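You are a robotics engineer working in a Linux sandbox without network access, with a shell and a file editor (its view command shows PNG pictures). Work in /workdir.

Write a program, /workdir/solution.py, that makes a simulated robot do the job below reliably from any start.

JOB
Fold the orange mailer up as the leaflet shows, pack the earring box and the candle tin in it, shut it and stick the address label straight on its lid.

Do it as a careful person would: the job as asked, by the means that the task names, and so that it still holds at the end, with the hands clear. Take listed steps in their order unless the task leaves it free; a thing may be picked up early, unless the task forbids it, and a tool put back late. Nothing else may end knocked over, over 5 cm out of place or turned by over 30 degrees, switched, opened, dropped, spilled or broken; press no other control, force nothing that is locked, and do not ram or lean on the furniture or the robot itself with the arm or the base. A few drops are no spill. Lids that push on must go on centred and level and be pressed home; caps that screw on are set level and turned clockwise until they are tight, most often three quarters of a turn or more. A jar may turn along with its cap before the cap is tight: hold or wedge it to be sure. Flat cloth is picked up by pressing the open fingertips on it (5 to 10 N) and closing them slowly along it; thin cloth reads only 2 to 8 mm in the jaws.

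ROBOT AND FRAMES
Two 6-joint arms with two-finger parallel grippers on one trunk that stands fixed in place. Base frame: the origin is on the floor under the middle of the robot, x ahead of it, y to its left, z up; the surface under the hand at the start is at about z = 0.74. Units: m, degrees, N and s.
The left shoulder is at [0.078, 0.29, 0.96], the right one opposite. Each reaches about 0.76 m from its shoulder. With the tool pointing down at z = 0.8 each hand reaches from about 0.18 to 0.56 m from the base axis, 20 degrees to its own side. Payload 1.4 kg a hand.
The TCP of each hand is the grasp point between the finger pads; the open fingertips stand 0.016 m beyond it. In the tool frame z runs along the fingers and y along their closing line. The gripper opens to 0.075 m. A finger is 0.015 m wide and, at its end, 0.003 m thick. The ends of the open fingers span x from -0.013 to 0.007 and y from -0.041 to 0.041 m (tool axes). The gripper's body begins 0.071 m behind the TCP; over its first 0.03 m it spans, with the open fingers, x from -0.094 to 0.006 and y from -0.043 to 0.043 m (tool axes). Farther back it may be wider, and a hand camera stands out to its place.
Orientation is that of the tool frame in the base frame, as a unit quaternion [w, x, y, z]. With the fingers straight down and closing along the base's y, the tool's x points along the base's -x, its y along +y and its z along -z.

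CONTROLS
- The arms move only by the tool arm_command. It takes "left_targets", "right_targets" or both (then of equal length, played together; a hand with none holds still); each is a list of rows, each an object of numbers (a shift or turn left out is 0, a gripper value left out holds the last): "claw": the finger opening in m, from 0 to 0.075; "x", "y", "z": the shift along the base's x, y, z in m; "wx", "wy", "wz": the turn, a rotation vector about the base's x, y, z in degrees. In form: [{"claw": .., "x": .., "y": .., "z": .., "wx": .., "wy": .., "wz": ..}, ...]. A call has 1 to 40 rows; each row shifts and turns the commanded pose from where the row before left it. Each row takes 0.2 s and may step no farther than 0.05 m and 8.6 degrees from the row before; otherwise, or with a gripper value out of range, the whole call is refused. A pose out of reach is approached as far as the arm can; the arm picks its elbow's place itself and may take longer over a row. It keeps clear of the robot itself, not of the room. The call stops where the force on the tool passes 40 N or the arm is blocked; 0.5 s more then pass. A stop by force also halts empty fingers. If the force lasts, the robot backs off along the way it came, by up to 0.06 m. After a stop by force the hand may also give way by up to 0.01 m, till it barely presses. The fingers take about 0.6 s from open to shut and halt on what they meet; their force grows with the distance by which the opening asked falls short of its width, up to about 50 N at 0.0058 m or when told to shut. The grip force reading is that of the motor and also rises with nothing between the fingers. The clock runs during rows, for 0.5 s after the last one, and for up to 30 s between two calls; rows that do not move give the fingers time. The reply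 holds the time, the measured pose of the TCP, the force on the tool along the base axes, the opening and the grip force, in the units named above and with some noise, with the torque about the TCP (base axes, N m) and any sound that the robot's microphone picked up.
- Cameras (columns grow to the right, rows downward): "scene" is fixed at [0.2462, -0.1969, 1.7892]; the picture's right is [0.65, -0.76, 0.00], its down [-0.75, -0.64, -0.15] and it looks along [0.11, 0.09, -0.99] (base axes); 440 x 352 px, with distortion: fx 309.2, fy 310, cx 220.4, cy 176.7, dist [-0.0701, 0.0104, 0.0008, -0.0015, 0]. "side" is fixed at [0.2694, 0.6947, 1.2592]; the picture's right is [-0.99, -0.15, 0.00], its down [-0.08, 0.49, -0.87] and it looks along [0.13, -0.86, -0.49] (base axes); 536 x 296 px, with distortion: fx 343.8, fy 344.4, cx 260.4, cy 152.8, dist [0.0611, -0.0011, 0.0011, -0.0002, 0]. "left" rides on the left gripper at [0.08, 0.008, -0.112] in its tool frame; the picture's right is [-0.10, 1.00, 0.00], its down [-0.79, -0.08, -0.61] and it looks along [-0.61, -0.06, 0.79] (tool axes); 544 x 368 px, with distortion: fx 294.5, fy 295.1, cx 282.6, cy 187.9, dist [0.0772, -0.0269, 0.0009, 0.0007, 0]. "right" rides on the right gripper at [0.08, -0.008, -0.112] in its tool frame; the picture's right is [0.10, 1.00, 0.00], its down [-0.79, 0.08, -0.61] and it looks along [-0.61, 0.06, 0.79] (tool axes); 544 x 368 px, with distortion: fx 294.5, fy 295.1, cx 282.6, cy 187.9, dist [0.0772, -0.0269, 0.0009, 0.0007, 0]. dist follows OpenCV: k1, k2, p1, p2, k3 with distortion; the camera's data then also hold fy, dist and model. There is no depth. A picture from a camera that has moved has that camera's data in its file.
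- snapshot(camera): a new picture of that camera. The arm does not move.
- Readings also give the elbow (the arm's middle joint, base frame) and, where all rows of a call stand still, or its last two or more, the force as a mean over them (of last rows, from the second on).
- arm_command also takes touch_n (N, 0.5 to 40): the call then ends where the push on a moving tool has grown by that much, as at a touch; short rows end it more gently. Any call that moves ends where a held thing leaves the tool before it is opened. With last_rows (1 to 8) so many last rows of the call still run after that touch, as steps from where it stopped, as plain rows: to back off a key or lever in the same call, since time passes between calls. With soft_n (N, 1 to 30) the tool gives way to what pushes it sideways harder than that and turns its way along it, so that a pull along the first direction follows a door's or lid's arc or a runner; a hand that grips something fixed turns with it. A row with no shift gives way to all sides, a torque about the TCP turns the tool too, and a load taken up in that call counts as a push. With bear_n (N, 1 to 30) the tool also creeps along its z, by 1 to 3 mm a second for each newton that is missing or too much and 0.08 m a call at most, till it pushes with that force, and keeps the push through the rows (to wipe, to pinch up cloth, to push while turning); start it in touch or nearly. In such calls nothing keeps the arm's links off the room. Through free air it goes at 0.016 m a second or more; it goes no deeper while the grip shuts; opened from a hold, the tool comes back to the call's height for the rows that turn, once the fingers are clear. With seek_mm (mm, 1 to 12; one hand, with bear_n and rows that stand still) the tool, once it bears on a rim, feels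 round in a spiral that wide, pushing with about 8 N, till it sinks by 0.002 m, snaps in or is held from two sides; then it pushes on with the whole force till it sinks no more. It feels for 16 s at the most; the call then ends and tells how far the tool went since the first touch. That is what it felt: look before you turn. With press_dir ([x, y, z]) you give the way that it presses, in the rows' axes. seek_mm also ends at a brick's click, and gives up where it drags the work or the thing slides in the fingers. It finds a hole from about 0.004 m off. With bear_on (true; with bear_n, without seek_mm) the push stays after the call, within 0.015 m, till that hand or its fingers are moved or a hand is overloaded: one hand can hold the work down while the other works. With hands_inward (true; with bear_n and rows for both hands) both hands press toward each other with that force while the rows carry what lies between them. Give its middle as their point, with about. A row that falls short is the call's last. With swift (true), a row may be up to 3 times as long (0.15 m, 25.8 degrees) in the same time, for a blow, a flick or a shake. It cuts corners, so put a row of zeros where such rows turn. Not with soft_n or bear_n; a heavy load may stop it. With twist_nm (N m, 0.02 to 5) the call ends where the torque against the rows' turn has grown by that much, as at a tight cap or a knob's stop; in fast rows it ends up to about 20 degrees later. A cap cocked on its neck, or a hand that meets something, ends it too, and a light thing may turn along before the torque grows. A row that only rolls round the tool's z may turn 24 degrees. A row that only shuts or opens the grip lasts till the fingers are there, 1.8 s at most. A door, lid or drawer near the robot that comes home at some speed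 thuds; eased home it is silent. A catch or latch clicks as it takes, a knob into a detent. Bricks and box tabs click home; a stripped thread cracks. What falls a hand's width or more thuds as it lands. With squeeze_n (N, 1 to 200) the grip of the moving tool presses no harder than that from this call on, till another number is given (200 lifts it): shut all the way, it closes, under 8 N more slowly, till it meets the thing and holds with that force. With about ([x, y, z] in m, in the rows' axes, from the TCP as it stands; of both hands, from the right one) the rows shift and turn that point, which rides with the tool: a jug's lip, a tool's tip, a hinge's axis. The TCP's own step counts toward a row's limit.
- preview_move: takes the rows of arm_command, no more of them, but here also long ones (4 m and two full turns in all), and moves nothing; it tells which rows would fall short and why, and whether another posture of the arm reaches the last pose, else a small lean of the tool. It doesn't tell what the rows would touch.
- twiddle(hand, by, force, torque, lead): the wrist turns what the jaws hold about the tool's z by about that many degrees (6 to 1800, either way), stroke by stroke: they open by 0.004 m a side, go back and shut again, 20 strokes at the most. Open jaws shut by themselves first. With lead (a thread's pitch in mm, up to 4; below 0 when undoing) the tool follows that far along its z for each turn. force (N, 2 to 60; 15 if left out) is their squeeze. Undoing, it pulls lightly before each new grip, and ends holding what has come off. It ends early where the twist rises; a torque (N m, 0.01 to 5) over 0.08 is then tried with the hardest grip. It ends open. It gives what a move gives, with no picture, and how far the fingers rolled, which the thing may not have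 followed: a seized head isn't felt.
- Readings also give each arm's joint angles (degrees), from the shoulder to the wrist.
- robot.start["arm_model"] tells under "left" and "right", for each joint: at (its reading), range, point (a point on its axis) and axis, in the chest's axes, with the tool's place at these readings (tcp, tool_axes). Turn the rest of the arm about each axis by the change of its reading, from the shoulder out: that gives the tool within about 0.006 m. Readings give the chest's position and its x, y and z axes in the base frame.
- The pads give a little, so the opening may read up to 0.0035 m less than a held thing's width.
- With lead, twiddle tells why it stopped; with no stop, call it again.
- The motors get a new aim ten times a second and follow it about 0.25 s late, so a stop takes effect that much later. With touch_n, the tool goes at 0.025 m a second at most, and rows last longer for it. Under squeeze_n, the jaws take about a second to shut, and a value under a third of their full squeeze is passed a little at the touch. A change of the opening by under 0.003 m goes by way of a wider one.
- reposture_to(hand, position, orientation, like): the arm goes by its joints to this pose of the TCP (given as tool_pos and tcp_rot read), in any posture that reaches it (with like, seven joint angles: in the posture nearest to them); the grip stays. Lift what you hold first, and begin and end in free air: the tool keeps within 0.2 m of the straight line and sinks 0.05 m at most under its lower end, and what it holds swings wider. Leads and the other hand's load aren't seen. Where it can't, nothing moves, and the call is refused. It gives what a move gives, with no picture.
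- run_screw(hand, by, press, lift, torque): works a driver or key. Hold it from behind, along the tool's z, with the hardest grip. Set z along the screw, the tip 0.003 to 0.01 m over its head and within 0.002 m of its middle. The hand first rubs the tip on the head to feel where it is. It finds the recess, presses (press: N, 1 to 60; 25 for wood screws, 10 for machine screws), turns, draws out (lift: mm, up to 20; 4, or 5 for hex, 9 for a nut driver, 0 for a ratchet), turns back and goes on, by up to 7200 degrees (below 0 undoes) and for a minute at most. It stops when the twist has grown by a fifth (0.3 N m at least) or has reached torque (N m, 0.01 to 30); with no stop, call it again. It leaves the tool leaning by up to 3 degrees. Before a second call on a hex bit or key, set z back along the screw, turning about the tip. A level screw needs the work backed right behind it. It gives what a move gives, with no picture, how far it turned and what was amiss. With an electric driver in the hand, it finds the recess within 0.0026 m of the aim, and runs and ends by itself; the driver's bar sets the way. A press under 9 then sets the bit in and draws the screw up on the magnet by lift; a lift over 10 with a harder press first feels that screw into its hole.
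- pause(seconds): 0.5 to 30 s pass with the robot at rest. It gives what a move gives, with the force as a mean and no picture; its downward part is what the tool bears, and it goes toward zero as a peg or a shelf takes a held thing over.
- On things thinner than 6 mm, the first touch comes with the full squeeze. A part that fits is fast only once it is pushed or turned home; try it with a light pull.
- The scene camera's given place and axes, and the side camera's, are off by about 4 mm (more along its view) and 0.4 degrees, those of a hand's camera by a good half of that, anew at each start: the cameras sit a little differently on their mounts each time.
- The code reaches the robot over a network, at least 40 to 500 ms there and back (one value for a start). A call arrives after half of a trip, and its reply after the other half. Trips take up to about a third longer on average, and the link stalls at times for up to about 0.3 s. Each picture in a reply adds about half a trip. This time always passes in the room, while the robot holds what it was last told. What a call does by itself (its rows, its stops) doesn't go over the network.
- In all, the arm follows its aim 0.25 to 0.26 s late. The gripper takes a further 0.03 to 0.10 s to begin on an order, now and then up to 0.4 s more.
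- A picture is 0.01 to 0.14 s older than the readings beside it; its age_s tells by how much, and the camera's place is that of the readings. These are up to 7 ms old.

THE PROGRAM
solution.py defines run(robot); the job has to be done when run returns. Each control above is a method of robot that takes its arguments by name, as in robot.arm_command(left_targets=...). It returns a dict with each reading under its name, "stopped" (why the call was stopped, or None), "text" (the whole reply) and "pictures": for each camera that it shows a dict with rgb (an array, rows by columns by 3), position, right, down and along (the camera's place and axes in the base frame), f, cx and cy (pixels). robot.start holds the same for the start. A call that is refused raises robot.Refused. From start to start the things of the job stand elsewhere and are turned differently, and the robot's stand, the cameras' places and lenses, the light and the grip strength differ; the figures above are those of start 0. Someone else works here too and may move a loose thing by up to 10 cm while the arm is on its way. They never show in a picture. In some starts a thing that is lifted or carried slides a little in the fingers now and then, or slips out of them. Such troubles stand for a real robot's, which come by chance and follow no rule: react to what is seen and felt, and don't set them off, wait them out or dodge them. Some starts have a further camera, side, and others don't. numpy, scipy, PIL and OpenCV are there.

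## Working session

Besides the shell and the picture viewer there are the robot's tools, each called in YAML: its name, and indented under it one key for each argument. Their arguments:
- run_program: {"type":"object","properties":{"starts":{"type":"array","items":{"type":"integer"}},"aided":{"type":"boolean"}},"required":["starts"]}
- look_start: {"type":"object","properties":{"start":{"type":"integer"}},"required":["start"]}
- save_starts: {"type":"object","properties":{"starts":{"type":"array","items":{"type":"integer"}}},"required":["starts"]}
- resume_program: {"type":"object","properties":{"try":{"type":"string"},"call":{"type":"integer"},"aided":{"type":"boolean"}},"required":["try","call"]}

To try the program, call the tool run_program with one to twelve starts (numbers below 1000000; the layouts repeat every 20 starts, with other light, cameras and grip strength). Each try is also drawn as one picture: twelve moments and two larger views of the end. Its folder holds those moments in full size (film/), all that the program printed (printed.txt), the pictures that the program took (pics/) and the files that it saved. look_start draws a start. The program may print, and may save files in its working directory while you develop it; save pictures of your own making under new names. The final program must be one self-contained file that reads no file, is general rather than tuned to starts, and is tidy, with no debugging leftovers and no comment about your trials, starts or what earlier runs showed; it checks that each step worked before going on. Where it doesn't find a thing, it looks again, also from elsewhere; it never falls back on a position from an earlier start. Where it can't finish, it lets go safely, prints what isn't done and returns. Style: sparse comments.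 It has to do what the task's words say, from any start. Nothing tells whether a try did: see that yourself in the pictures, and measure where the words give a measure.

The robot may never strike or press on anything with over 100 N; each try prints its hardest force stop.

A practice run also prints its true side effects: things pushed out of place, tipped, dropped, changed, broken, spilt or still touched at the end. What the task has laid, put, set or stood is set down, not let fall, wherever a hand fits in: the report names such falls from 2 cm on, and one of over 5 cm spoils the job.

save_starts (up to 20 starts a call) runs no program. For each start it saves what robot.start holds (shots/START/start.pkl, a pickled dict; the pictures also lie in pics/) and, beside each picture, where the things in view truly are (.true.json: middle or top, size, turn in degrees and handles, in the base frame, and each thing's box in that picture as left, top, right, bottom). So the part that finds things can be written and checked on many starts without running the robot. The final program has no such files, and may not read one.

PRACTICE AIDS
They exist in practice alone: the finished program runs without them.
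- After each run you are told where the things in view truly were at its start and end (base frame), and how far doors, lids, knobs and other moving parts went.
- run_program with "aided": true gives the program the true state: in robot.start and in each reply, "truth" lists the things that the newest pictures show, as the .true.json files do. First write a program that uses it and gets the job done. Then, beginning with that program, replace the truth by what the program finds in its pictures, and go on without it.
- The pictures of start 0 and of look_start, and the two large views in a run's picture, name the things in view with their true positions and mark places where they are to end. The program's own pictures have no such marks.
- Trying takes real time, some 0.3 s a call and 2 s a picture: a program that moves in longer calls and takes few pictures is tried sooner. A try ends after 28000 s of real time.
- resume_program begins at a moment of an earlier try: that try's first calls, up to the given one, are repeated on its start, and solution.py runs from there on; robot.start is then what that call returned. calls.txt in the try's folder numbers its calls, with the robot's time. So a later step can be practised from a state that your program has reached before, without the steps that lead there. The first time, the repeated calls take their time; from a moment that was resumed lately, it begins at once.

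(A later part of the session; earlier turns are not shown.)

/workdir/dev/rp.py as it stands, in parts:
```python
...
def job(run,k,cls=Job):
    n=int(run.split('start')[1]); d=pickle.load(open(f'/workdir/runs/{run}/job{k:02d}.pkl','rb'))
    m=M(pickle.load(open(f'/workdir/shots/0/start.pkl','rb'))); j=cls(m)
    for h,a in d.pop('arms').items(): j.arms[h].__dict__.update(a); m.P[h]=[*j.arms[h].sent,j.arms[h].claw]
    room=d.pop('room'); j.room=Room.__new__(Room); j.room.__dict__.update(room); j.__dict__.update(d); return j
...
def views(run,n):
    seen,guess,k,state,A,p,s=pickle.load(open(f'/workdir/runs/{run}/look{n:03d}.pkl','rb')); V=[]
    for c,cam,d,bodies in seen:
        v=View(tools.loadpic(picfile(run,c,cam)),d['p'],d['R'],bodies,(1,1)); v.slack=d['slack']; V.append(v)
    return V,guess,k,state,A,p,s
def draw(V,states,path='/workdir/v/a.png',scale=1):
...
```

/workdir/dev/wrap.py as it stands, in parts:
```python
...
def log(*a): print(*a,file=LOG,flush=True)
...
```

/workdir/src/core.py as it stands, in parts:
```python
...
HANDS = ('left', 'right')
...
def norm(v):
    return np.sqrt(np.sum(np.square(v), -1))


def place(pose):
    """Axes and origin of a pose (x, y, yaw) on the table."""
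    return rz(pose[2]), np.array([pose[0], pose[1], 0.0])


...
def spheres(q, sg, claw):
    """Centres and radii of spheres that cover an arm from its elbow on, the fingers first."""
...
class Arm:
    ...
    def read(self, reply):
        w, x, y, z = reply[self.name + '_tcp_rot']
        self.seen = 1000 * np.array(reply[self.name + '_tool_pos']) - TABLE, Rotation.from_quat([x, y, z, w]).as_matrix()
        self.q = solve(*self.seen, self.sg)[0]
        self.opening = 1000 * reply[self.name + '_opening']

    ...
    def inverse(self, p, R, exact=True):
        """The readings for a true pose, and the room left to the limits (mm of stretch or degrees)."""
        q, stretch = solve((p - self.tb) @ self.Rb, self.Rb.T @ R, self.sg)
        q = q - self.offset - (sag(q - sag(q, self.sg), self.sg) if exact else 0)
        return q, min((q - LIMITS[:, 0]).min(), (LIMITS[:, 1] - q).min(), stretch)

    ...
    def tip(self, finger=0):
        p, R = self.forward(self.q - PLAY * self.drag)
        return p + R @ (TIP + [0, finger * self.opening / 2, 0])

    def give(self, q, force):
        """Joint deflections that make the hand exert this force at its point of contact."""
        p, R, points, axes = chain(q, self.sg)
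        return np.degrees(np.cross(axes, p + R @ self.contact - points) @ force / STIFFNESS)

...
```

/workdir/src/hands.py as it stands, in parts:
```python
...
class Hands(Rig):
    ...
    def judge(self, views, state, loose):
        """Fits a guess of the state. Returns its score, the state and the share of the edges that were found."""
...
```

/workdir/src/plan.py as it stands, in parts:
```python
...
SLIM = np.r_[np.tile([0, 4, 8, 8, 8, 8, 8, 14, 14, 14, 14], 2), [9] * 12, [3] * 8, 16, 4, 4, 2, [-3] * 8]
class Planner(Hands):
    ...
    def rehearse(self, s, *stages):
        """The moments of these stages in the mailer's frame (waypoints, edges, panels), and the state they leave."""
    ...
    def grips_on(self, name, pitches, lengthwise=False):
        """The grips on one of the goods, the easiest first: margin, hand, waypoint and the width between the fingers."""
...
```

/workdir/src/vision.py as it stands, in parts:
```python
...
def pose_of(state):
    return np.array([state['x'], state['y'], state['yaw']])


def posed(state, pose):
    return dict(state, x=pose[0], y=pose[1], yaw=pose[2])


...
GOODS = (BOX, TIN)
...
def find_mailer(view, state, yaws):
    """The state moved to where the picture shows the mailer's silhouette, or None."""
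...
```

```bash
cd /workdir; awk '/^== 7/,/^== 8/' runs/066_start11/log.txt | grep -E "^==|  AT|TROUBLE|SHOVE|LOOK|  !" | cut -c1-220 | head -40; echo; awk '/^== 6/,/^== 7/' runs/066_start12/log.txt | grep -B3 -A8 "other arm" | cut -c1-220 | head -30
```

```text
== 7 the left side wall call 291 t 484 cpu 32
  SHOVE 291 (364 20 -99) (380 60 -90)
  LOOK 294 (364 18 -99)  F90 B82 L7 o+90 t+88 i+92 f+93 b+86 f-93 b-86 | true (-5 1 -0) F90 B83 L6 t+88 f-93 b-87 | cpu 0.2
  LOOK 306 l r (381 62 -89)  F88 B83 L7 o+90 t+88 i+92 f+93 b+86 f-93 b-86 | true (-3 0 0) F89 B83 L6 t+88 f-74 b-86 | cpu 0.5
  AT 306 (381 62 -89) s -1 leeway 29
  LOOK 309 (380 61 -89)  F88 B83 L7 o+90 t+88 i+92 f+93 b+86 f-93 b-86 | true (-4 1 0) F89 B83 L6 f+89 b+89 o+90 t+88 i+92 f-74 | cpu 0.2
  LOOK 316 l (380 62 -89)  F89 B82 L7 o+90 t+88 i+92 f+93 b+86 f-93 b-86 | true (-3 0 -0) F90 B83 L6 f+89 b+89 o+90 t+88 i+92 f-74 b-86 | cpu 0.3
  LOOK 327 l (377 50 -89)  F88 B84 L11 o+90 t+88 i+92 f+93 b+86 o-31 t-4 i-7 f-93 b-86 | true (-11 2 0) F90 B87 f+89 b+89 o+90 t+88 i+92 t-20 | cpu 0.6
  LOOK 353 l r (379 57 -89)  F83 B86 L8 o+90 t+88 i+92 f+93 b+86 t-13 i-9 f-93 b-88 | true (-3 0 0) F83 L8 f+89 b+89 o+90 t+88 i+92 f-93 | cpu 2.5
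  AT 353 (379 57 -89) s -1 leeway 26
  LOOK 355 (379 56 -89)  F83 B86 L8 o+90 t+88 i+92 f+93 b+86 t-13 i-9 f-93 b-88 | true (-4 0 0) F83 B87 L8 f+89 b+89 o+90 t+88 i+92 | cpu 0.2
  LOOK 362 l (380 57 -89)  F89 B86 L8 o+90 t+88 i+92 f+93 b+86 t-14 i-9 f-93 b-89 | true (-4 1 -0) F90 B87 L7 f+89 b+89 o+90 t+87 i+92 f-93 | cpu 0.3
  LOOK 370 l (381 54 -89)  F89 B86 L8 o+90 t+88 i+92 f+93 b+86 o-22 t-14 i-10 f-93 b-89 | true (-4 0 0) F90 B87 f+89 b+89 o+90 t+87 i+92 f-93 o-23 t-22 | cpu 0.4
  ! 374 stopped in row 1 (left hand): the held thing left the tool; the commanded pose is now the measured one
  ! 386 None heard: click
  LOOK 398 l r (382 55 -90)  F89 B86 L8 o+90 t+88 i+92 f+93 b+86 o-90 t-88 i-92 f-93 b-89 | true (-2 0 -0) F90 L7 t+87 f-89 b-89 o-90 t-92 i-88 | cpu 0.6
== 8 locking the right side wall call 398 t 664 cpu 39

    275 r(38 34 66) e(0 -1 -4) F(0 -1 4) o55.6 | (2 -3 -0) b+91 o+90 t+76 i+22 w+2
    276 r(43 37 32) e(-2 -2 -3) F(1 -1 2) o49.9 | (2 -3 -0) t+84 i+53
  ! 277 stopped in row 5 (right hand): the held thing left the tool; the commanded pose is now the measured one
  ! 278 None left hand out of reach, approached as far as the arm can: row 1 (row 1: the arm would meet the other arm; short by 0.044 m and 7.0 degrees) right hand out of reach, approached as far as the arm can: row 1 (r
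    278 r(77 37 27) e(-0 -0 -0) F(0 -0 0) o15.1 | (2 -2 -0) f+90 t+74 i+98
  TROUBLE 278 a move was stopped: out of reach
  ! 281 None right hand out of reach, approached as far as the arm can: row 1 (row 1: the arm would meet the other arm; short by 0.014 m and 0.0 degrees)
  ! 283 None right hand out of reach, approached as far as the arm can: row 1 (row 1: the arm would meet the other arm; short by 0.026 m and 0.0 degrees)
  ! 285 None right hand out of reach, approached as far as the arm can: row 1 (row 1: the arm would meet the other arm; short by 0.038 m and 0.0 degrees)
  ! 286 None left hand out of reach, approached as far as the arm can: row 5 (row 5: the arm would meet the other arm; short by 0.011 m and 2.0 degrees)
  ! 289 None left hand out of reach, approached as far as the arm can: row 5 (row 5: the arm would meet the other arm; short by 0.004 m and 0.0 degrees)
  ! 291 None left hand out of reach, approached as far as the arm can: row 1 (row 1: the arm would meet the other arm; short by 0.012 m and 1.0 degrees)
  ! 293 None left hand out of reach, approached as far as the arm can: row 1 (row 1: the arm would meet the other arm; short by 0.022 m and 1.0 degrees)
  ! 295 None left hand out of reach, approached as far as the arm can: row 1 (row 1: the arm would meet the other arm; short by 0.03 m and 2.0 degrees)
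  ! 297 None left hand out of reach, approached as far as the arm can: row 1 (row 1: the arm would meet the other arm; short by 0.039 m and 3.0 degrees)
  LOOK 305 l r (388 -13 -92)  F61 B79 L6 o+48 t+45 i+51 f+95 b+90 f-91 b-89 | true (2 -2 0) F61 L5 f+86 o+48 t+43 i+52 f-90 b-89 | cpu 2.9
  AT 305 (388 -13 -92) s 1 leeway 25
  LOOK 307 (386 -12 -92)  F59 B78 L6 o+48 t+45 i+51 f+95 b+90 f-91 b-89 | true (3 -0 0) F61 f+86 t+43 i+52 f-90 b-89 | cpu 0.2
    310 l(-44 -69 19) e(1 1 0) F(2 -0 1) o46.2 | (2 -2 0) F61 B79 f+86 t+43 i+52 f-90
    311 l(-44 -52 19) e(3 1 3) F(-2 -1 1) o2.1 | (5 -1 0) F89 B78
    312 l(-44 -52 19) e(3 -1 0) F(-1 -0 14) o2.1 | (4 -1 0) 
  LOOK 314 r (389 -16 -92)  F89 B78 L6 o+48 t+44 i+49 f+95 b+90 f-91 b-90 | true (1 -2 0) F90 B78 L5 f+86 i+52 f-90 b-89 | cpu 0.3
    316 r(108 56 102) e(-0 -2 -1) F(0 4 0) o1.5 | (1 -2 0) B90 b+89 o+48
```

```bash
cd /workdir; for d in runs/064_start* runs/066_start*; do echo -n "$d: "; awk '/^==/{c=$2} c<10 && / [lr]\(-?[0-9]+ -?[0-9]+ 42\)/{printf "%s:%s%s,%s ", c,substr($2,1,1),substr($2,3),$3}' $d/log.txt; echo; done; cat > /tmp/a.py <<'E'
import sys; sys.path.insert(0,'/workdir/dev')
from rp import *
j=job('066_start9',5); print(j.things, pose_of(j.state))
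for name in GOODS:
    print(name,[(round(o[0]),o[1],o[3],round(np.degrees(np.arccos(-o[2].R[2,2])))) for o in j.grips_on(name,(10,22,34,46),True)[:8]])
for k in (1,2,3,4,5):
    j=job('066_start9',k); print(k,{n:p.round() for n,p in j.things.items() if n in GOODS},pose_of(j.state).round())
E
python /tmp/a.py;  awk '/^== 7/,/^== 8/' runs/066_start11/log.txt | sed -n 5,50p | grep -v LOOK | cut -c1-150
```

```text
runs/064_start0: 1:l-68,-192 4:l28,-220 
runs/064_start1: 
runs/064_start2: 5:l-272,-88 
runs/064_start4: 1:l-195,118 1:l-299,157 
runs/064_start5: 1:l-160,238 1:l-307,312 
runs/064_start6: 1:l-279,-53 1:l-274,64 
runs/064_start7: 1:l-276,73 1:l-256,-20 
runs/064_start8: 1:l-217,117 1:l-306,178 
runs/066_start10: 1:l-77,-210 
runs/066_start11: 1:l-167,-216 4:l-169,-125 
runs/066_start12: 1:l-249,80 6:r85,34 
runs/066_start13: 1:l-237,162 
runs/066_start17: 1:l-307,-64 1:l-287,39 
runs/066_start9: 5:l-156,138 
{'earring box': array([601.2, 145.2,  65.2]), 'candle tin': array([681.3,  30.5,   5.6]), 'address label': array([ 631.4, -397.6, -123.2])} [459.2  -4.8 -91.7]
earring box [(-9, 'left', 56, 22), (-10, 'left', 56, 34), (-14, 'left', 56, 46), (-102, 'left', 40, 22), (-103, 'left', 40, 10), (-104, 'left', 40, 34), (-104, 'left', 40, 10), (-104, 'left', 56, 10)]
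candle tin [(-3, 'left', 47, 46), (-21, 'left', 47, 46), (-30, 'left', 47, 46), (-101, 'left', 47, 34), (-101, 'left', 47, 34), (-101, 'left', 47, 34), (-101, 'left', 47, 34), (-103, 'left', 47, 46)]
1 {'earring box': array([601., 145.,  65.]), 'candle tin': array([681.,  30.,   6.])} [ 496. -195.   43.]
2 {'earring box': array([601., 145.,  65.]), 'candle tin': array([681.,  30.,   6.])} [427. -41.   6.]
3 {'earring box': array([601., 145.,  65.]), 'candle tin': array([681.,  30.,   6.])} [429. -39.   7.]
4 {'earring box': array([601., 145.,  65.]), 'candle tin': array([681.,  30.,   6.])} [429. -38.   7.]
5 {'earring box': array([601., 145.,  65.]), 'candle tin': array([681.,  30.,   6.])} [459.  -5. -92.]
    298 l(-44 -52 19) e(-0 -1 -1) F(-1 -1 2) o2.3 | (-5 -1 1) f-50
    299 l(-77 -48 19) e(-1 0 -0) F(1 2 -0) o2.0 | (-47 10 10) 
    300 l(-44 -57 19) e(-0 0 -0) F(-1 1 -1) o38.1 | (-5 1 1) f-74
    301 l(-86 -60 77) e(-1 0 1) F(0 -0 -2) o38.1 | (-5 1 1) 
  AT 306 (381 62 -89) s -1 leeway 29
    312 r(44 -53 19) e(1 -2 -1) F(2 -2 1) o46.0 | (-3 0 0) 
    313 r(44 -52 19) e(0 -1 -1) F(2 -2 1) o2.0 | (-4 -1 0) 
    314 r(44 -52 19) e(2 -2 -4) F(0 -1 13) o2.0 | (-3 -1 0) 
    318 l(-216 -30 5) e(-1 -2 -2) F(-1 -1 2) o1.5 r(44 -51 46) e(2 -3 -2) F(-1 -0 -2) o2.0 | (-1 -2 -0) t7 F83
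    319 l(-204 -30 4) e(6 -5 -0)r(-1 -2 -0) F(-2 2 -1) o1.1 | (0 -3 -0) t7 
    320 l(-199 -30 19) e(7 -5 -1)r(-1 -2 -0) F(-2 1 -2) o1.0 r(44 -51 19) e(6 -4 -4)r(-1 -2 0) F(0 -1 18) o2.0 | (1 -2 -0) F90 o-10 t-7 i-7
    321 l(-107 -5 105) e(9 -1 2)r(0 -2 -1) F(0 3 0) o1.0 | (1 -2 -0) o--0
    322 l(-215 -5 52) e(-2 -2 -3) F(2 -3 2) o1.0 | (1 -2 -0) t-20 i--1
    323 l(-108 56 102) e(-0 -1 -2) F(-1 5 -0) o1.0 | (1 -1 -0) B87 w-4
    325 l(-215 -5 52) e(-1 -2 -3) F(-1 2 -0) o1.0 | (1 -1 -0) 
    328 l(-38 34 66) e(-10 -18 -21)r(-4 2 -0) F(0 1 2) o55.9 | (-11 2 0) w-1
    329 l(-43 37 32) e(-7 -14 -15)r(-3 2 -1) F(-1 -1 1) o50.2 | (-11 2 0) 
    330 l(-77 37 27) e(-2 -4 -3) F(-2 -2 2) o15.4 | (-11 2 0) f-91 b-98
    331 l(-79 37 14) e(-4 -6 -3)r(-1 1 -0) F(-2 -3 11) o15.4 | (-11 2 0) b-88
    332 l(-79 37 14) e(-5 -6 -3)r(-1 1 0) F(-2 -4 10) o8.8 | (-11 2 0) f-97 b-92
    333 l(-79 37 14) e(-5 -5 -4) F(-3 -5 25) o8.9 | (-11 2 0) 
    334 l(-79 37 14) e(-4 -5 -3) F(-2 -4 23) o13.4 | (-11 2 0) b-89
    335 l(-79 37 14) e(-6 -3 -1)r(0 2 1) F(-3 -5 12) o8.6 | (-11 2 0) 
    336 l(-79 37 14) e(-6 -4 -3)r(0 2 1) F(-3 -5 24) o8.6 | (-10 2 0) 
    337 l(-79 37 14) e(-5 -3 -3)r(0 1 1) F(-2 -4 24) o12.7 | (-10 2 0) 
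    338 l(-79 37 14) e(-6 -2 -1)r(1 2 1) F(-3 -4 12) o7.5 | (-10 2 0) 
    339 l(-79 37 14) e(-6 -3 -3)r(1 2 1) F(-2 -4 22) o7.5 | (-10 2 0) 
    340 l(-79 37 14) e(-5 -2 -3)r(1 1 1) F(-3 -5 24) o12.9 | (-10 2 0) f-94
    341 l(-79 37 14) e(-5 -0 -1)r(1 1 1) F(-2 -4 12) o8.3 | (-10 2 0) f-97
    342 l(-79 37 14) e(-6 -2 -3)r(1 2 1) F(-1 -3 19) o8.2 | (-10 2 0) 
    343 l(-79 37 14) e(-4 -2 -3) F(0 -2 18) o13.1 | (-10 2 0) f-93
    344 l(-79 37 17) e(-1 -3 -2) F(0 -0 -2) o31.9 | (-10 2 0) b-87
    345 l(-80 -20 85) e(2 -3 -1) F(-0 -2 -1) o31.9 | (-10 2 0) 
    346 r(32 -53 19) e(-1 -3 -1) F(-1 1 -1) o38.5 | (-10 2 0) 
    347 r(62 -56 85) e(-1 -2 1) F(0 1 -1) o38.5 | (-10 2 0) F83
  AT 353 (379 57 -89) s -1 leeway 26
    358 r(44 -56 19) e(-1 2 1) F(-0 1 0) o46.1 | (-3 0 0) 
    359 r(44 -52 19) e(-1 1 2) F(2 -1 0) o2.2 | (-4 1 0) F89
    360 r(44 -52 19) e(0 0 -2) F(-1 -1 13) o2.2 | (-4 2 0) 
```

```bash
cd /workdir; cat > /tmp/a.py <<'E'
import sys,glob,re,os; sys.path.insert(0,'/workdir/dev')
from rp import *
for d in sorted(glob.glob('runs/066_start*'))+['runs/065_start%d'%k for k in range(9)]:
  for ch in (6,7):
    run=d[5:]
    if not os.path.exists(d+'/job%02d.pkl'%ch): continue
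    L=open(d+'/log.txt').read().split('== %d'%ch)
    if len(L)<2: continue
    m=re.search(r'AT \d+ \((.*?)\) s (-?\d)',L[1])
    if not m: continue
    pose=np.array(m[1].split(),float); s=int(m[2]); j=job(run,ch); mom=j.rehearse(s,j.roll_side)[0]; R,t=place(pose); best=(999,)
    for ways,_,_ in mom:
        if len(ways)==2 and abs(ways[HANDS[s>0]].tip[1]-37)<1:
          for pushed in (0,1):
            B=[]
            for h,w in ways.items():
                a=j.arms[h]; q=a.inverse(R@w.p+t,R@w.R)[0]; q=q+pushed*a.give(q,R@w.force); B.append(spheres(q,a.sg,w.claw))
            D=norm(B[0][0][:,None]-B[1][0])-(B[0][1]-SLIM)[:,None]-(B[1][1]-SLIM); k=np.unravel_index(D.argmin(),D.shape)
            if D.min()<best[0]: best=(D.min().round(),[int(x) for x in k],pushed,list(ways),ways[HANDS[s>0]].tip,ways[HANDS[s>0]].force)
    print(run,ch,pose,best,'guard' if 'other arm' in L[1].split('==')[0] else '', [a.offset.round(1)[3:] for a in j.arms.values()])
E
python /tmp/a.py; grep -n "^27[5-9] \|^28[0-2] " runs/066_start12/calls.txt
```

```text
066_start10 6 [406.  19. 270.] (np.float64(17.0), [45, 45], 0, ['left', 'right'], array([79., 37., 17.]), array([0., 0., 0.]))  [array([ 0.3, -0.1, -0.5]), array([ 0.4, -2.2,  2.1])]
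066_start10 7 [406.  21. 271.] (np.float64(12.0), [45, 45], 0, ['right', 'left'], array([-79.,  37.,  17.]), array([0., 0., 0.]))  [array([ 0.3, -0.1, -0.5]), array([ 0.4, -2.2,  2.1])]
066_start11 6 [ 364.   18. -100.] (np.float64(32.0), [44, 45], 0, ['left', 'right'], array([79., 37., 14.]), array([ 0.,  0., -7.]))  [array([-1.5, -0.9, -0.9]), array([ 1.8,  1.6, -4.2])]
066_start11 7 [381.  62. -89.] (np.float64(17.0), [45, 45], 0, ['right', 'left'], array([-77.,  37.,  27.]), array([0., 0., 0.]))  [array([-1.5, -0.9, -0.9]), array([ 1.8,  1.6, -4.2])]
066_start12 6 [387. -23. -90.] (np.float64(1.0), [45, 45], 0, ['left', 'right'], array([77., 37., 27.]), array([0., 0., 0.])) guard [array([ 3.9, -0.2,  0.2]), array([-3.3, -2.9, -0.1])]
066_start12 7 [390. -16. -92.] (np.float64(25.0), [45, 45], 0, ['right', 'left'], array([-79.,  37.,  14.]), array([ 0.,  0., -7.]))  [array([ 3.9, -0.2,  0.2]), array([-3.3, -2.9, -0.1])]
066_start13 6 [398.  40. -89.] (np.float64(19.0), [45, 45], 0, ['left', 'right'], array([79., 37., 17.]), array([0., 0., 0.]))  [array([ 1.8, -0.9, -1.2]), array([ 2.4,  0.1, -2.1])]
066_start13 7 [402.  43. -89.] (np.float64(18.0), [45, 45], 0, ['right', 'left'], array([-79.,  37.,  17.]), array([0., 0., 0.]))  [array([ 1.8, -0.9, -1.2]), array([ 2.4,  0.1, -2.1])]
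066_start17 6 [388.  58. -90.] (np.float64(30.0), [45, 45], 0, ['left', 'right'], array([79., 37., 17.]), array([0., 0., 0.]))  [array([-2.4,  0.1,  0.9]), array([ 0.9, -1.9, -1.8])]
066_start17 7 [390.  58. -90.] (np.float64(8.0), [45, 45], 0, ['right', 'left'], array([-77.,  37.,  27.]), array([0., 0., 0.]))  [array([-2.4,  0.1,  0.9]), array([ 0.9, -1.9, -1.8])]
065_start6 6 [368.   0. -89.] (np.float64(12.0), [45, 45], 0, ['left', 'right'], array([79., 37., 17.]), array([0., 0., 0.]))  [array([ 2.4,  0.2, -1.5]), array([ 0.4, -0.6,  0.4])]
065_start6 7 [370.   1. -88.] (np.float64(20.0), [45, 45], 0, ['right', 'left'], array([-79.,  37.,  14.]), array([ 0.,  0., -7.]))  [array([ 2.4,  0.2, -1.5]), array([ 0.4, -0.6,  0.4])]
275:275 583.3 s arm_command
276:276 585.2 s arm_command
277:277 587.5 s arm_command
278:278 588.6 s arm_command
279:279 589.7 s reposture_to
280:280 591.6 s arm_command
281:281 592.7 s arm_command
282:282 593.9 s reposture_to
```

```bash
cd /workdir; sed -n '1,/^def shape/p' src/vision.py; sed -n '/^def scan/,$p' src/vision.py; cat dev/lk.py
```

```text
from card import *

# ---------------------------------------------------------------- pictures


class View:
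    """A picture, the camera's place and axes (right, down, along), and how far these may be off."""

    def __init__(self, picture, p, R, bodies, slack):
        self.p, self.R, self.slack = p, R, np.repeat(slack, 3)
        self.f = np.array([picture['f'], picture.get('fy', picture['f'])])
        self.c = np.array([picture['cx'], picture['cy']])
        self.dist = np.asarray(picture.get('dist', np.zeros(5)), float)
        self.rgb = picture['rgb'].astype(np.float32)
        soft = cv2.GaussianBlur(self.rgb, (0, 0), 0.6)
        self.orange = (soft[..., 0] - soft[..., 2]) / (soft.sum(2) + 20)
        self.light = np.log(soft[..., 0] + 12)
        self.open = np.ones(self.orange.shape, np.uint8)
        for centres, radii in bodies:
            depth = (centres - p) @ R[:, 2]
            for uv, r, z in zip(self.project(centres), radii, depth):
                if z > r + 5:
                    cv2.circle(self.open, tuple(uv.round().astype(int).tolist()), int(self.f[0] * (r + 3) / z + 2), 0, -1)
        self.vote = np.clip((self.orange - 0.27) / 0.06, -1, 1)
        self.vote[(self.open == 0) & (self.vote < 0)] = 0

    def project(self, points):
        d = (points - self.p) @ self.R
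        xy = d[..., :2] / np.maximum(d[..., 2:], 15)
        x, y = np.clip(xy[..., 0], -1.2, 1.2), np.clip(xy[..., 1], -1.2, 1.2)
        k1, k2, p1, p2, k3 = self.dist
        r2 = np.minimum(x * x + y * y, 1.5)
        skew = np.stack([2 * p1 * x * y + p2 * (r2 + 2 * x * x), p1 * (r2 + 2 * y * y) + 2 * p2 * x * y], -1)
        return (xy * (1 + r2 * (k1 + r2 * (k2 + r2 * k3)))[..., None] + skew) * self.f + self.c

    def at(self, image, uv, outside=np.nan):
        flat = uv.reshape(-1, 2).astype(np.float32)
        return map_coordinates(image, flat.T[::-1], np.float32, order=1, cval=outside).reshape(uv.shape[:-1])

    def cover(self, frames):
        """The pixels that the panels cover."""
        mask = np.zeros(self.orange.shape, np.uint8)
        for name, (R, t) in frames.items():
            corners = SLABS[name] @ R.T + t
            if ((corners - self.p) @ self.R[:, 2]).max() > 15:
                hull = cv2.convexHull((self.project(corners) * 8).astype(np.int32))
                cv2.fillConvexPoly(mask, hull, 1, shift=3)
        return mask

    def shift(self, step):
        self.p, self.R = self.p + step[:3], turn(step[3:]) @ self.R


# ---------------------------------------------------------------- fitting the mailer to pictures

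def _rim():
    """Points along the panels' edges: panel, place, outward direction, and whether the card is cut there."""
    rows = []
    for k, (_, _, _, outline) in enumerate(PANELS.values()):
        for a, b in zip(outline, np.roll(outline, -1, 0)):
            count = int((norm(b - a) - 1) / 4)
            for t in (np.arange(count) + 0.5) / max(count, 1):
                p, out = a + t * (b - a), np.cross(b - a, [0, 0, 1]) / norm(b - a)
                rows.append((k, p, out, owner(p + 1.2 * out) < 0))
    return [np.array(column) for column in zip(*rows)]


def _owners():
    chart = np.full((1200, 1200), -1, np.int32)
    for k, (_, _, _, outline) in enumerate(PANELS.values()):
        cv2.fillPoly(chart, [(outline[:, :2] * 2 + 600).round().astype(np.int32)], k)
    return chart


def owner(points):
    """The number of the panel at these places of the flat blank, or -1."""
    ij = np.clip(points * 2 + 600.5, 0, 1199).astype(int)
    return OWNERS[ij[..., 1], ij[..., 0]]


OWNERS = _owners()
SLABS = {n: np.vstack([p[3] + [0, 0, CARD / 2], p[3] - [0, 0, CARD / 2]]) for n, p in PANELS.items()}
RIM_PANEL, RIM, RIM_OUT, RIM_CUT = _rim()


def tipped(angle):
    """The base's frame when it is tipped up about the back crease."""
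    R, crease = rx(-angle), PANELS['back'][1]
    return R, crease - R @ crease


def pose_of(state):
    return np.array([state['x'], state['y'], state['yaw']])


def posed(state, pose):
    return dict(state, x=pose[0], y=pose[1], yaw=pose[2])


def shape(state):
def scan(view, cue, z, pattern, size, yaws, allowed=True):
    """The pose at which the cue, seen from above at height z, best follows the pattern (+1 high, -1 low)."""
    half = int(size / CELL)
    top = np.pad(view.at(cue, view.project(GRID + [0, 0, z]), 0), half)
    local = GRID[:2 * half + 1, :2 * half + 1] - GRID[half, half]
    best = -np.inf, None
    for yaw in yaws:
        kernel = pattern(local @ rz(yaw)).astype(np.float32)
        kernel /= np.where(kernel > 0, (kernel > 0).sum(), (kernel < 0).sum())
        score = np.where(allowed, cv2.matchTemplate(top, kernel, cv2.TM_CCORR), -9)
        i, j = np.unravel_index(score.argmax(), score.shape)
        best = max(best, (score[i, j], (*GRID[i, j, :2], yaw)))
    return np.array(best[1]), best[0]


def hug(view, cue, corners, pose, plane=(EYE, np.zeros(3))):
    """Shifts and turns a convex thing until the cue drops most across its outline. Returns the pose and that drop."""
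    def drop(pose, depth):
        R, t = place(pose)
        points = (corners @ R.T + t) @ plane[0].T + plane[1]
        hull = cv2.convexHull(view.project(points).astype(np.float32))[:, 0]
        side = np.roll(hull, -1, 0) - hull
        length = norm(side) + 1e-6
        out = side[:, ::-1] * [1, -1] / length[:, None] * max(0.8, depth * view.f[0] / norm(points[0] - view.p))
        rim = hull + side * np.linspace(0.08, 0.92, 9)[:, None, None]
        step = np.tanh(view.at(cue, rim - out) - view.at(cue, rim + out)) * view.at(view.open, rim, 0)
        return np.nan_to_num(step).mean(0) @ length / length.sum()

    for depth, step in ((4, 3), (2, 1.2), (1, 0.5), (0.7, 0.2)):
        for _ in range(12):
            tries = pose + step * np.r_[np.zeros((1, 3)), EYE, -EYE] * [1, 1, 1.5]
            scores = [drop(p, depth) for p in tries]
            if max(scores) < scores[0] + 1e-5:
                break
            pose = tries[np.argmax(scores)]
    return pose, drop(pose, 2)


def find_mailer(view, state, yaws):
    """The state moved to where the picture shows the mailer's silhouette, or None."""
    R, t = place(pose_of(state))
    local = GRID[:201, :201] - GRID[100, 100]
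    chart = hidden(view, shape(state), local.reshape(-1, 3) @ R.T + t - [0, 0, 2], -1).reshape(201, 201).astype(np.uint8)
    chart = 2.0 * chart - cv2.dilate(chart, disc(4))
    pattern = lambda p: chart[tuple(np.clip(p[..., :2] / CELL + 100.5, 0, 200).astype(int).transpose(2, 0, 1))]
    pose, score = scan(view, view.vote, 0, pattern, 285, yaws)
    return posed(state, pose) if score > 0.5 else None


def find(view, name, allowed=True, height=0):
    """Pose of a thing that stands at this height and how sure that is (over 1 for a clear sight), or None."""
    r, g, b = cv2.GaussianBlur(view.rgb, (0, 0), 0.6).transpose(2, 0, 1)
    z = LABEL_HEIGHT if name == LABEL else height + GOODS_HEIGHT
    allowed = allowed & (cv2.erode(view.at(view.open, view.project(GRID + [0, 0, z]), 0), disc(4)) > 0.5)
    white = np.percentile(r[view.open > 0], 85)
    if name == BOX:
        cue = cv2.morphologyEx(np.clip((b - g) / (r + g + b + 20) / 0.1, 0, 1.5), cv2.MORPH_CLOSE, disc(1))
        pose, score = scan(view, cue * view.open, z - 3, lambda p: 2.0 * within(p, 56, 40) - within(p, 80, 64), 52,
                           range(0, 180, 15), allowed)
        pose, drop = hug(view, cue, block(56, 40, height, z), pose)
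        sure = min(score / 0.7, drop / 0.55)
    elif name == TIN:
        mean = lambda cue, low, high: cv2.filter2D(view.at(cue, view.project(GRID + [0, 0, z]), np.median(cue)), -1,
                                                   ring(low, high))
        red = (r - b) / white
        # a bright orange picture on a dark disc with a paler rim
        score = np.min([(mean(red, 0, 10) - mean(red, 17, 22)) / 0.16, (mean(view.light, 0, 10) - mean(view.light, 17, 21)) / 0.3,
                        (mean(view.light, 27, 33) - mean(view.light, 17, 21)) / 0.3], 0) * allowed
        pose = GRID[np.unravel_index(score.argmax(), score.shape)]
        pose, drop = hug(view, -view.light / 0.35, np.c_[polar(22.3, np.arange(0, 360, 20)).T, np.full(18, z)], pose)
        sure = min(score.max(), drop / 0.3)
    else:
        cue = np.tanh((view.light - np.log(0.62 * white + 12)) / 0.25) * view.open
        pose, score = scan(view, cue, z, lambda p: 1.0 * within(p - [0, 10, 0], 54, 54) - (
            within(p - [0, 30, 0], 88, 84) & ~within(p, 62, 82)), 90, range(-180, 180, 8), allowed)
        pose, drop = hug(view, view.light / 0.5, block(56, 76, z), pose)
        sure = min(score / 1.3, drop / 0.5)
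    return (pose, sure) if sure > 0.6 else None


def bare_table(view, card):
    """The cells of the grid that the picture shows, and those of them that are bare table or under the card."""
    uv = view.project(GRID)
    tone = cv2.GaussianBlur(np.log(view.rgb + 20), (0, 0), 0.7)
    slope = np.hypot(*[cv2.Sobel(tone, -1, dx, 1 - dx) / 8 for dx in (0, 1)]).max(2)
    light, tint = view.at(view.rgb.sum(2), uv, 0), view.at(view.orange, uv, 1)
    seen = cv2.erode(view.at(view.open, uv, 0), disc(2)) > 0.9
    plain = seen & (view.at(slope, uv, 1) < 0.045)
    middle = plain & ~card & within(GRID - [470, 0, 0], 240, 800)
    if middle.sum() < 300:
        return card, card
    bright, glare = np.percentile(light[middle], 75), view.at(view.rgb[..., 0], uv, 0) > 247
    middle &= light > 0.7 * bright
    usual = np.median(tint[middle & ~glare if (middle & ~glare).sum() > 200 else middle])
    plain &= (light > 0.33 * bright) & ((np.abs(tint - usual) < 0.055) | glare & (tint < usual))
    _, parts, sizes, _ = cv2.connectedComponentsWithStats((~plain).astype(np.uint8))
    return seen, plain | (sizes[parts, cv2.CC_STAT_AREA] < 25) | card


class Room:
    """What stands still: the table's front and right edges, low things on it, and boards that lean back."""

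    def __init__(self, fixed, others, state, things):
        x, y = GRID[:, 0, 0], GRID[0, :, 1]
        local = lambda pose: (GRID - place(pose)[1]) @ rz(pose[2])
        card = cv2.dilate((owner(local(pose_of(state))) >= 0).astype(np.uint8), disc(5)) > 0
        seen, bare = np.zeros((2, *card.shape), bool)
        for views in (fixed, others):
            unknown = ~seen
            for view in views:
                shown, free = bare_table(view, card)
                seen, bare = seen | shown, bare | free & unknown
        bare[x < 170] = False
        for name in set(GOODS) & set(things):
            bare |= norm(local(things[name])) < 48
        parts = cv2.connectedComponents(cv2.morphologyEx(bare.astype(np.uint8), cv2.MORPH_OPEN, disc(4)), connectivity=4)[1]
        self.bare = cv2.dilate((parts == np.bincount(parts[parts > 0]).argmax()).astype(np.uint8), disc(1)) > 0
        self.front = self.edge(self.bare[:, np.abs(y) < 420], x, 420)
        self.right = self.edge(self.bare[x < 800].T, y, things[LABEL][1] - 80 if LABEL in things else -350)
        taken = seen & ~self.bare & (GRID[..., 0] > self.front + 30) & (GRID[..., 1] > self.right + 30)
        taken &= (GRID[..., 0] < 840) & (GRID[..., 1] < 640)
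        low, tall = np.zeros((2, *card.shape), np.uint8)
        if LABEL in things:
            printer = local(things[LABEL]) - PRINTER[0]
            taken &= ~within(printer, *(PRINTER[1] + 90))
            low[within(printer, *PRINTER[1])] = 1
        for outline in cv2.findContours(taken.astype(np.uint8), cv2.RETR_EXTERNAL, cv2.CHAIN_APPROX_SIMPLE)[0]:
            hull = cv2.convexHull(outline)
            if cv2.contourArea(hull) * CELL ** 2 > 2500:
                kind = tall if x[outline[:, 0, 1].max()] > 830 else low
                cv2.drawContours(kind, [hull if np.ptp(hull[:, 0], axis=0).max() * CELL < 520 else outline], 0, 1, -1)
        tall = cv2.dilate(tall, np.ones((1, 25), np.uint8))
        tall[x > 830] = 1
        away = lambda mask: np.minimum(cv2.distanceTransform(mask, cv2.DIST_L2, 5) * CELL, 999)
        self.low, self.tall = away(1 - low), away(1 - tall) - away(tall)

    @staticmethod
    def edge(bare, places, latest):
        """Where most columns first show table."""
        first = places[bare.argmax(0)[bare.any(0)]]
        first = np.r_[first[first < latest], latest]
        return np.median(first[np.abs(first - max(first, key=lambda v: (np.abs(first - v) < 7).sum())) < 7])

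    def gaps(self, centres, radii=0):
        """The distance of each sphere from the things on the table and from the wall beside it."""
        i, j = np.clip(((centres[:, :2] - GRID[0, 0, :2]) / CELL + 0.5).astype(int), 0, np.array(GRID.shape[:2]) - 1).T
        z = centres[:, 2]
        return np.minimum(np.minimum(np.hypot(self.low[i, j], np.maximum(z - 80, 0)), (self.tall[i, j] + 0.45 * z) / 1.1),
                          centres[:, 1] - self.right + 10) - radii
"""re-run look() on saved looks: python dev/lk.py RUN.. ; prints those that are off"""
from rp import *
import os,time
def relook(run,n,j):
    V,guess,k,state,A,p,s=views(run,n); it=iter(V); j.view=lambda *a:next(it); j.state=guess; j.s=s
    try: j.look(*['left']*(len(V)-1),**k)
    except Trouble as t: return str(t),A,p,V
    return j.state,A,p,V
if __name__=='__main__':
  for run in sys.argv[1:]:
    j=job(run,max(int(f[-6:-4]) for f in glob.glob(f'/workdir/runs/{run}/job*.pkl'))); t0=time.process_time(); c=0
    for f in sorted(glob.glob(f'/workdir/runs/{run}/look*.pkl')):
        n=int(f[-7:-4]); st,A,p,V=relook(run,n,j); c+=1
        if isinstance(st,str): print(run,n,st); continue
        bad={k:(round(st[k]),round(a)) for k,a in A.items() if abs(st[k]-a)>7}
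        if bad: print(run,n,len(V),bad)
    print(run,c,'looks cpu %.0f'%(time.process_time()-t0))
```

```bash
cd /workdir; cat > /tmp/a.py <<'E'
import sys; sys.path.insert(0,'/workdir/dev')
from lk import *
V,guess,k,state,A,p,s=views('066_start11',621); print(pose_of(guess),p,k.keys())
j=job('066_start11',15)
g=find_mailer(V[0],guess,guess['yaw']+np.arange(-60,61,6)); print(g and pose_of(g))
for st in (guess,g,posed({**guess,**A},p)):
    if st: r=j.judge(V,st,['back']); print(round(r[0]),pose_of(r[1]),round(r[2],2))
V2,guess2,k,state,A2,p2,s=views('066_start11',327)
print({n:(round(state[n]),round(a)) for n,a in A2.items() if abs(state[n]-a)>5})
draw(V,[posed({**guess,**A},p)]+[g]*bool(g),'/workdir/v/a.png')
draw(V2,[state],'/workdir/v/b.png')
E
python /tmp/a.py
```

```text
[490.4  23.8 -91.6] [516. -22. -95.] dict_keys(['before'])
[ 525.    24.  -145.6]
-326 [504.4  27.8 -85.1] 0.06
-271 [ 530.8   23.6 -149.3] 0.05
1096 [515.8 -25.  -95.3] 0.77
{'outer-': (31, 0), 'top-': (4, 20), 'inner-': (7, -1)}
```

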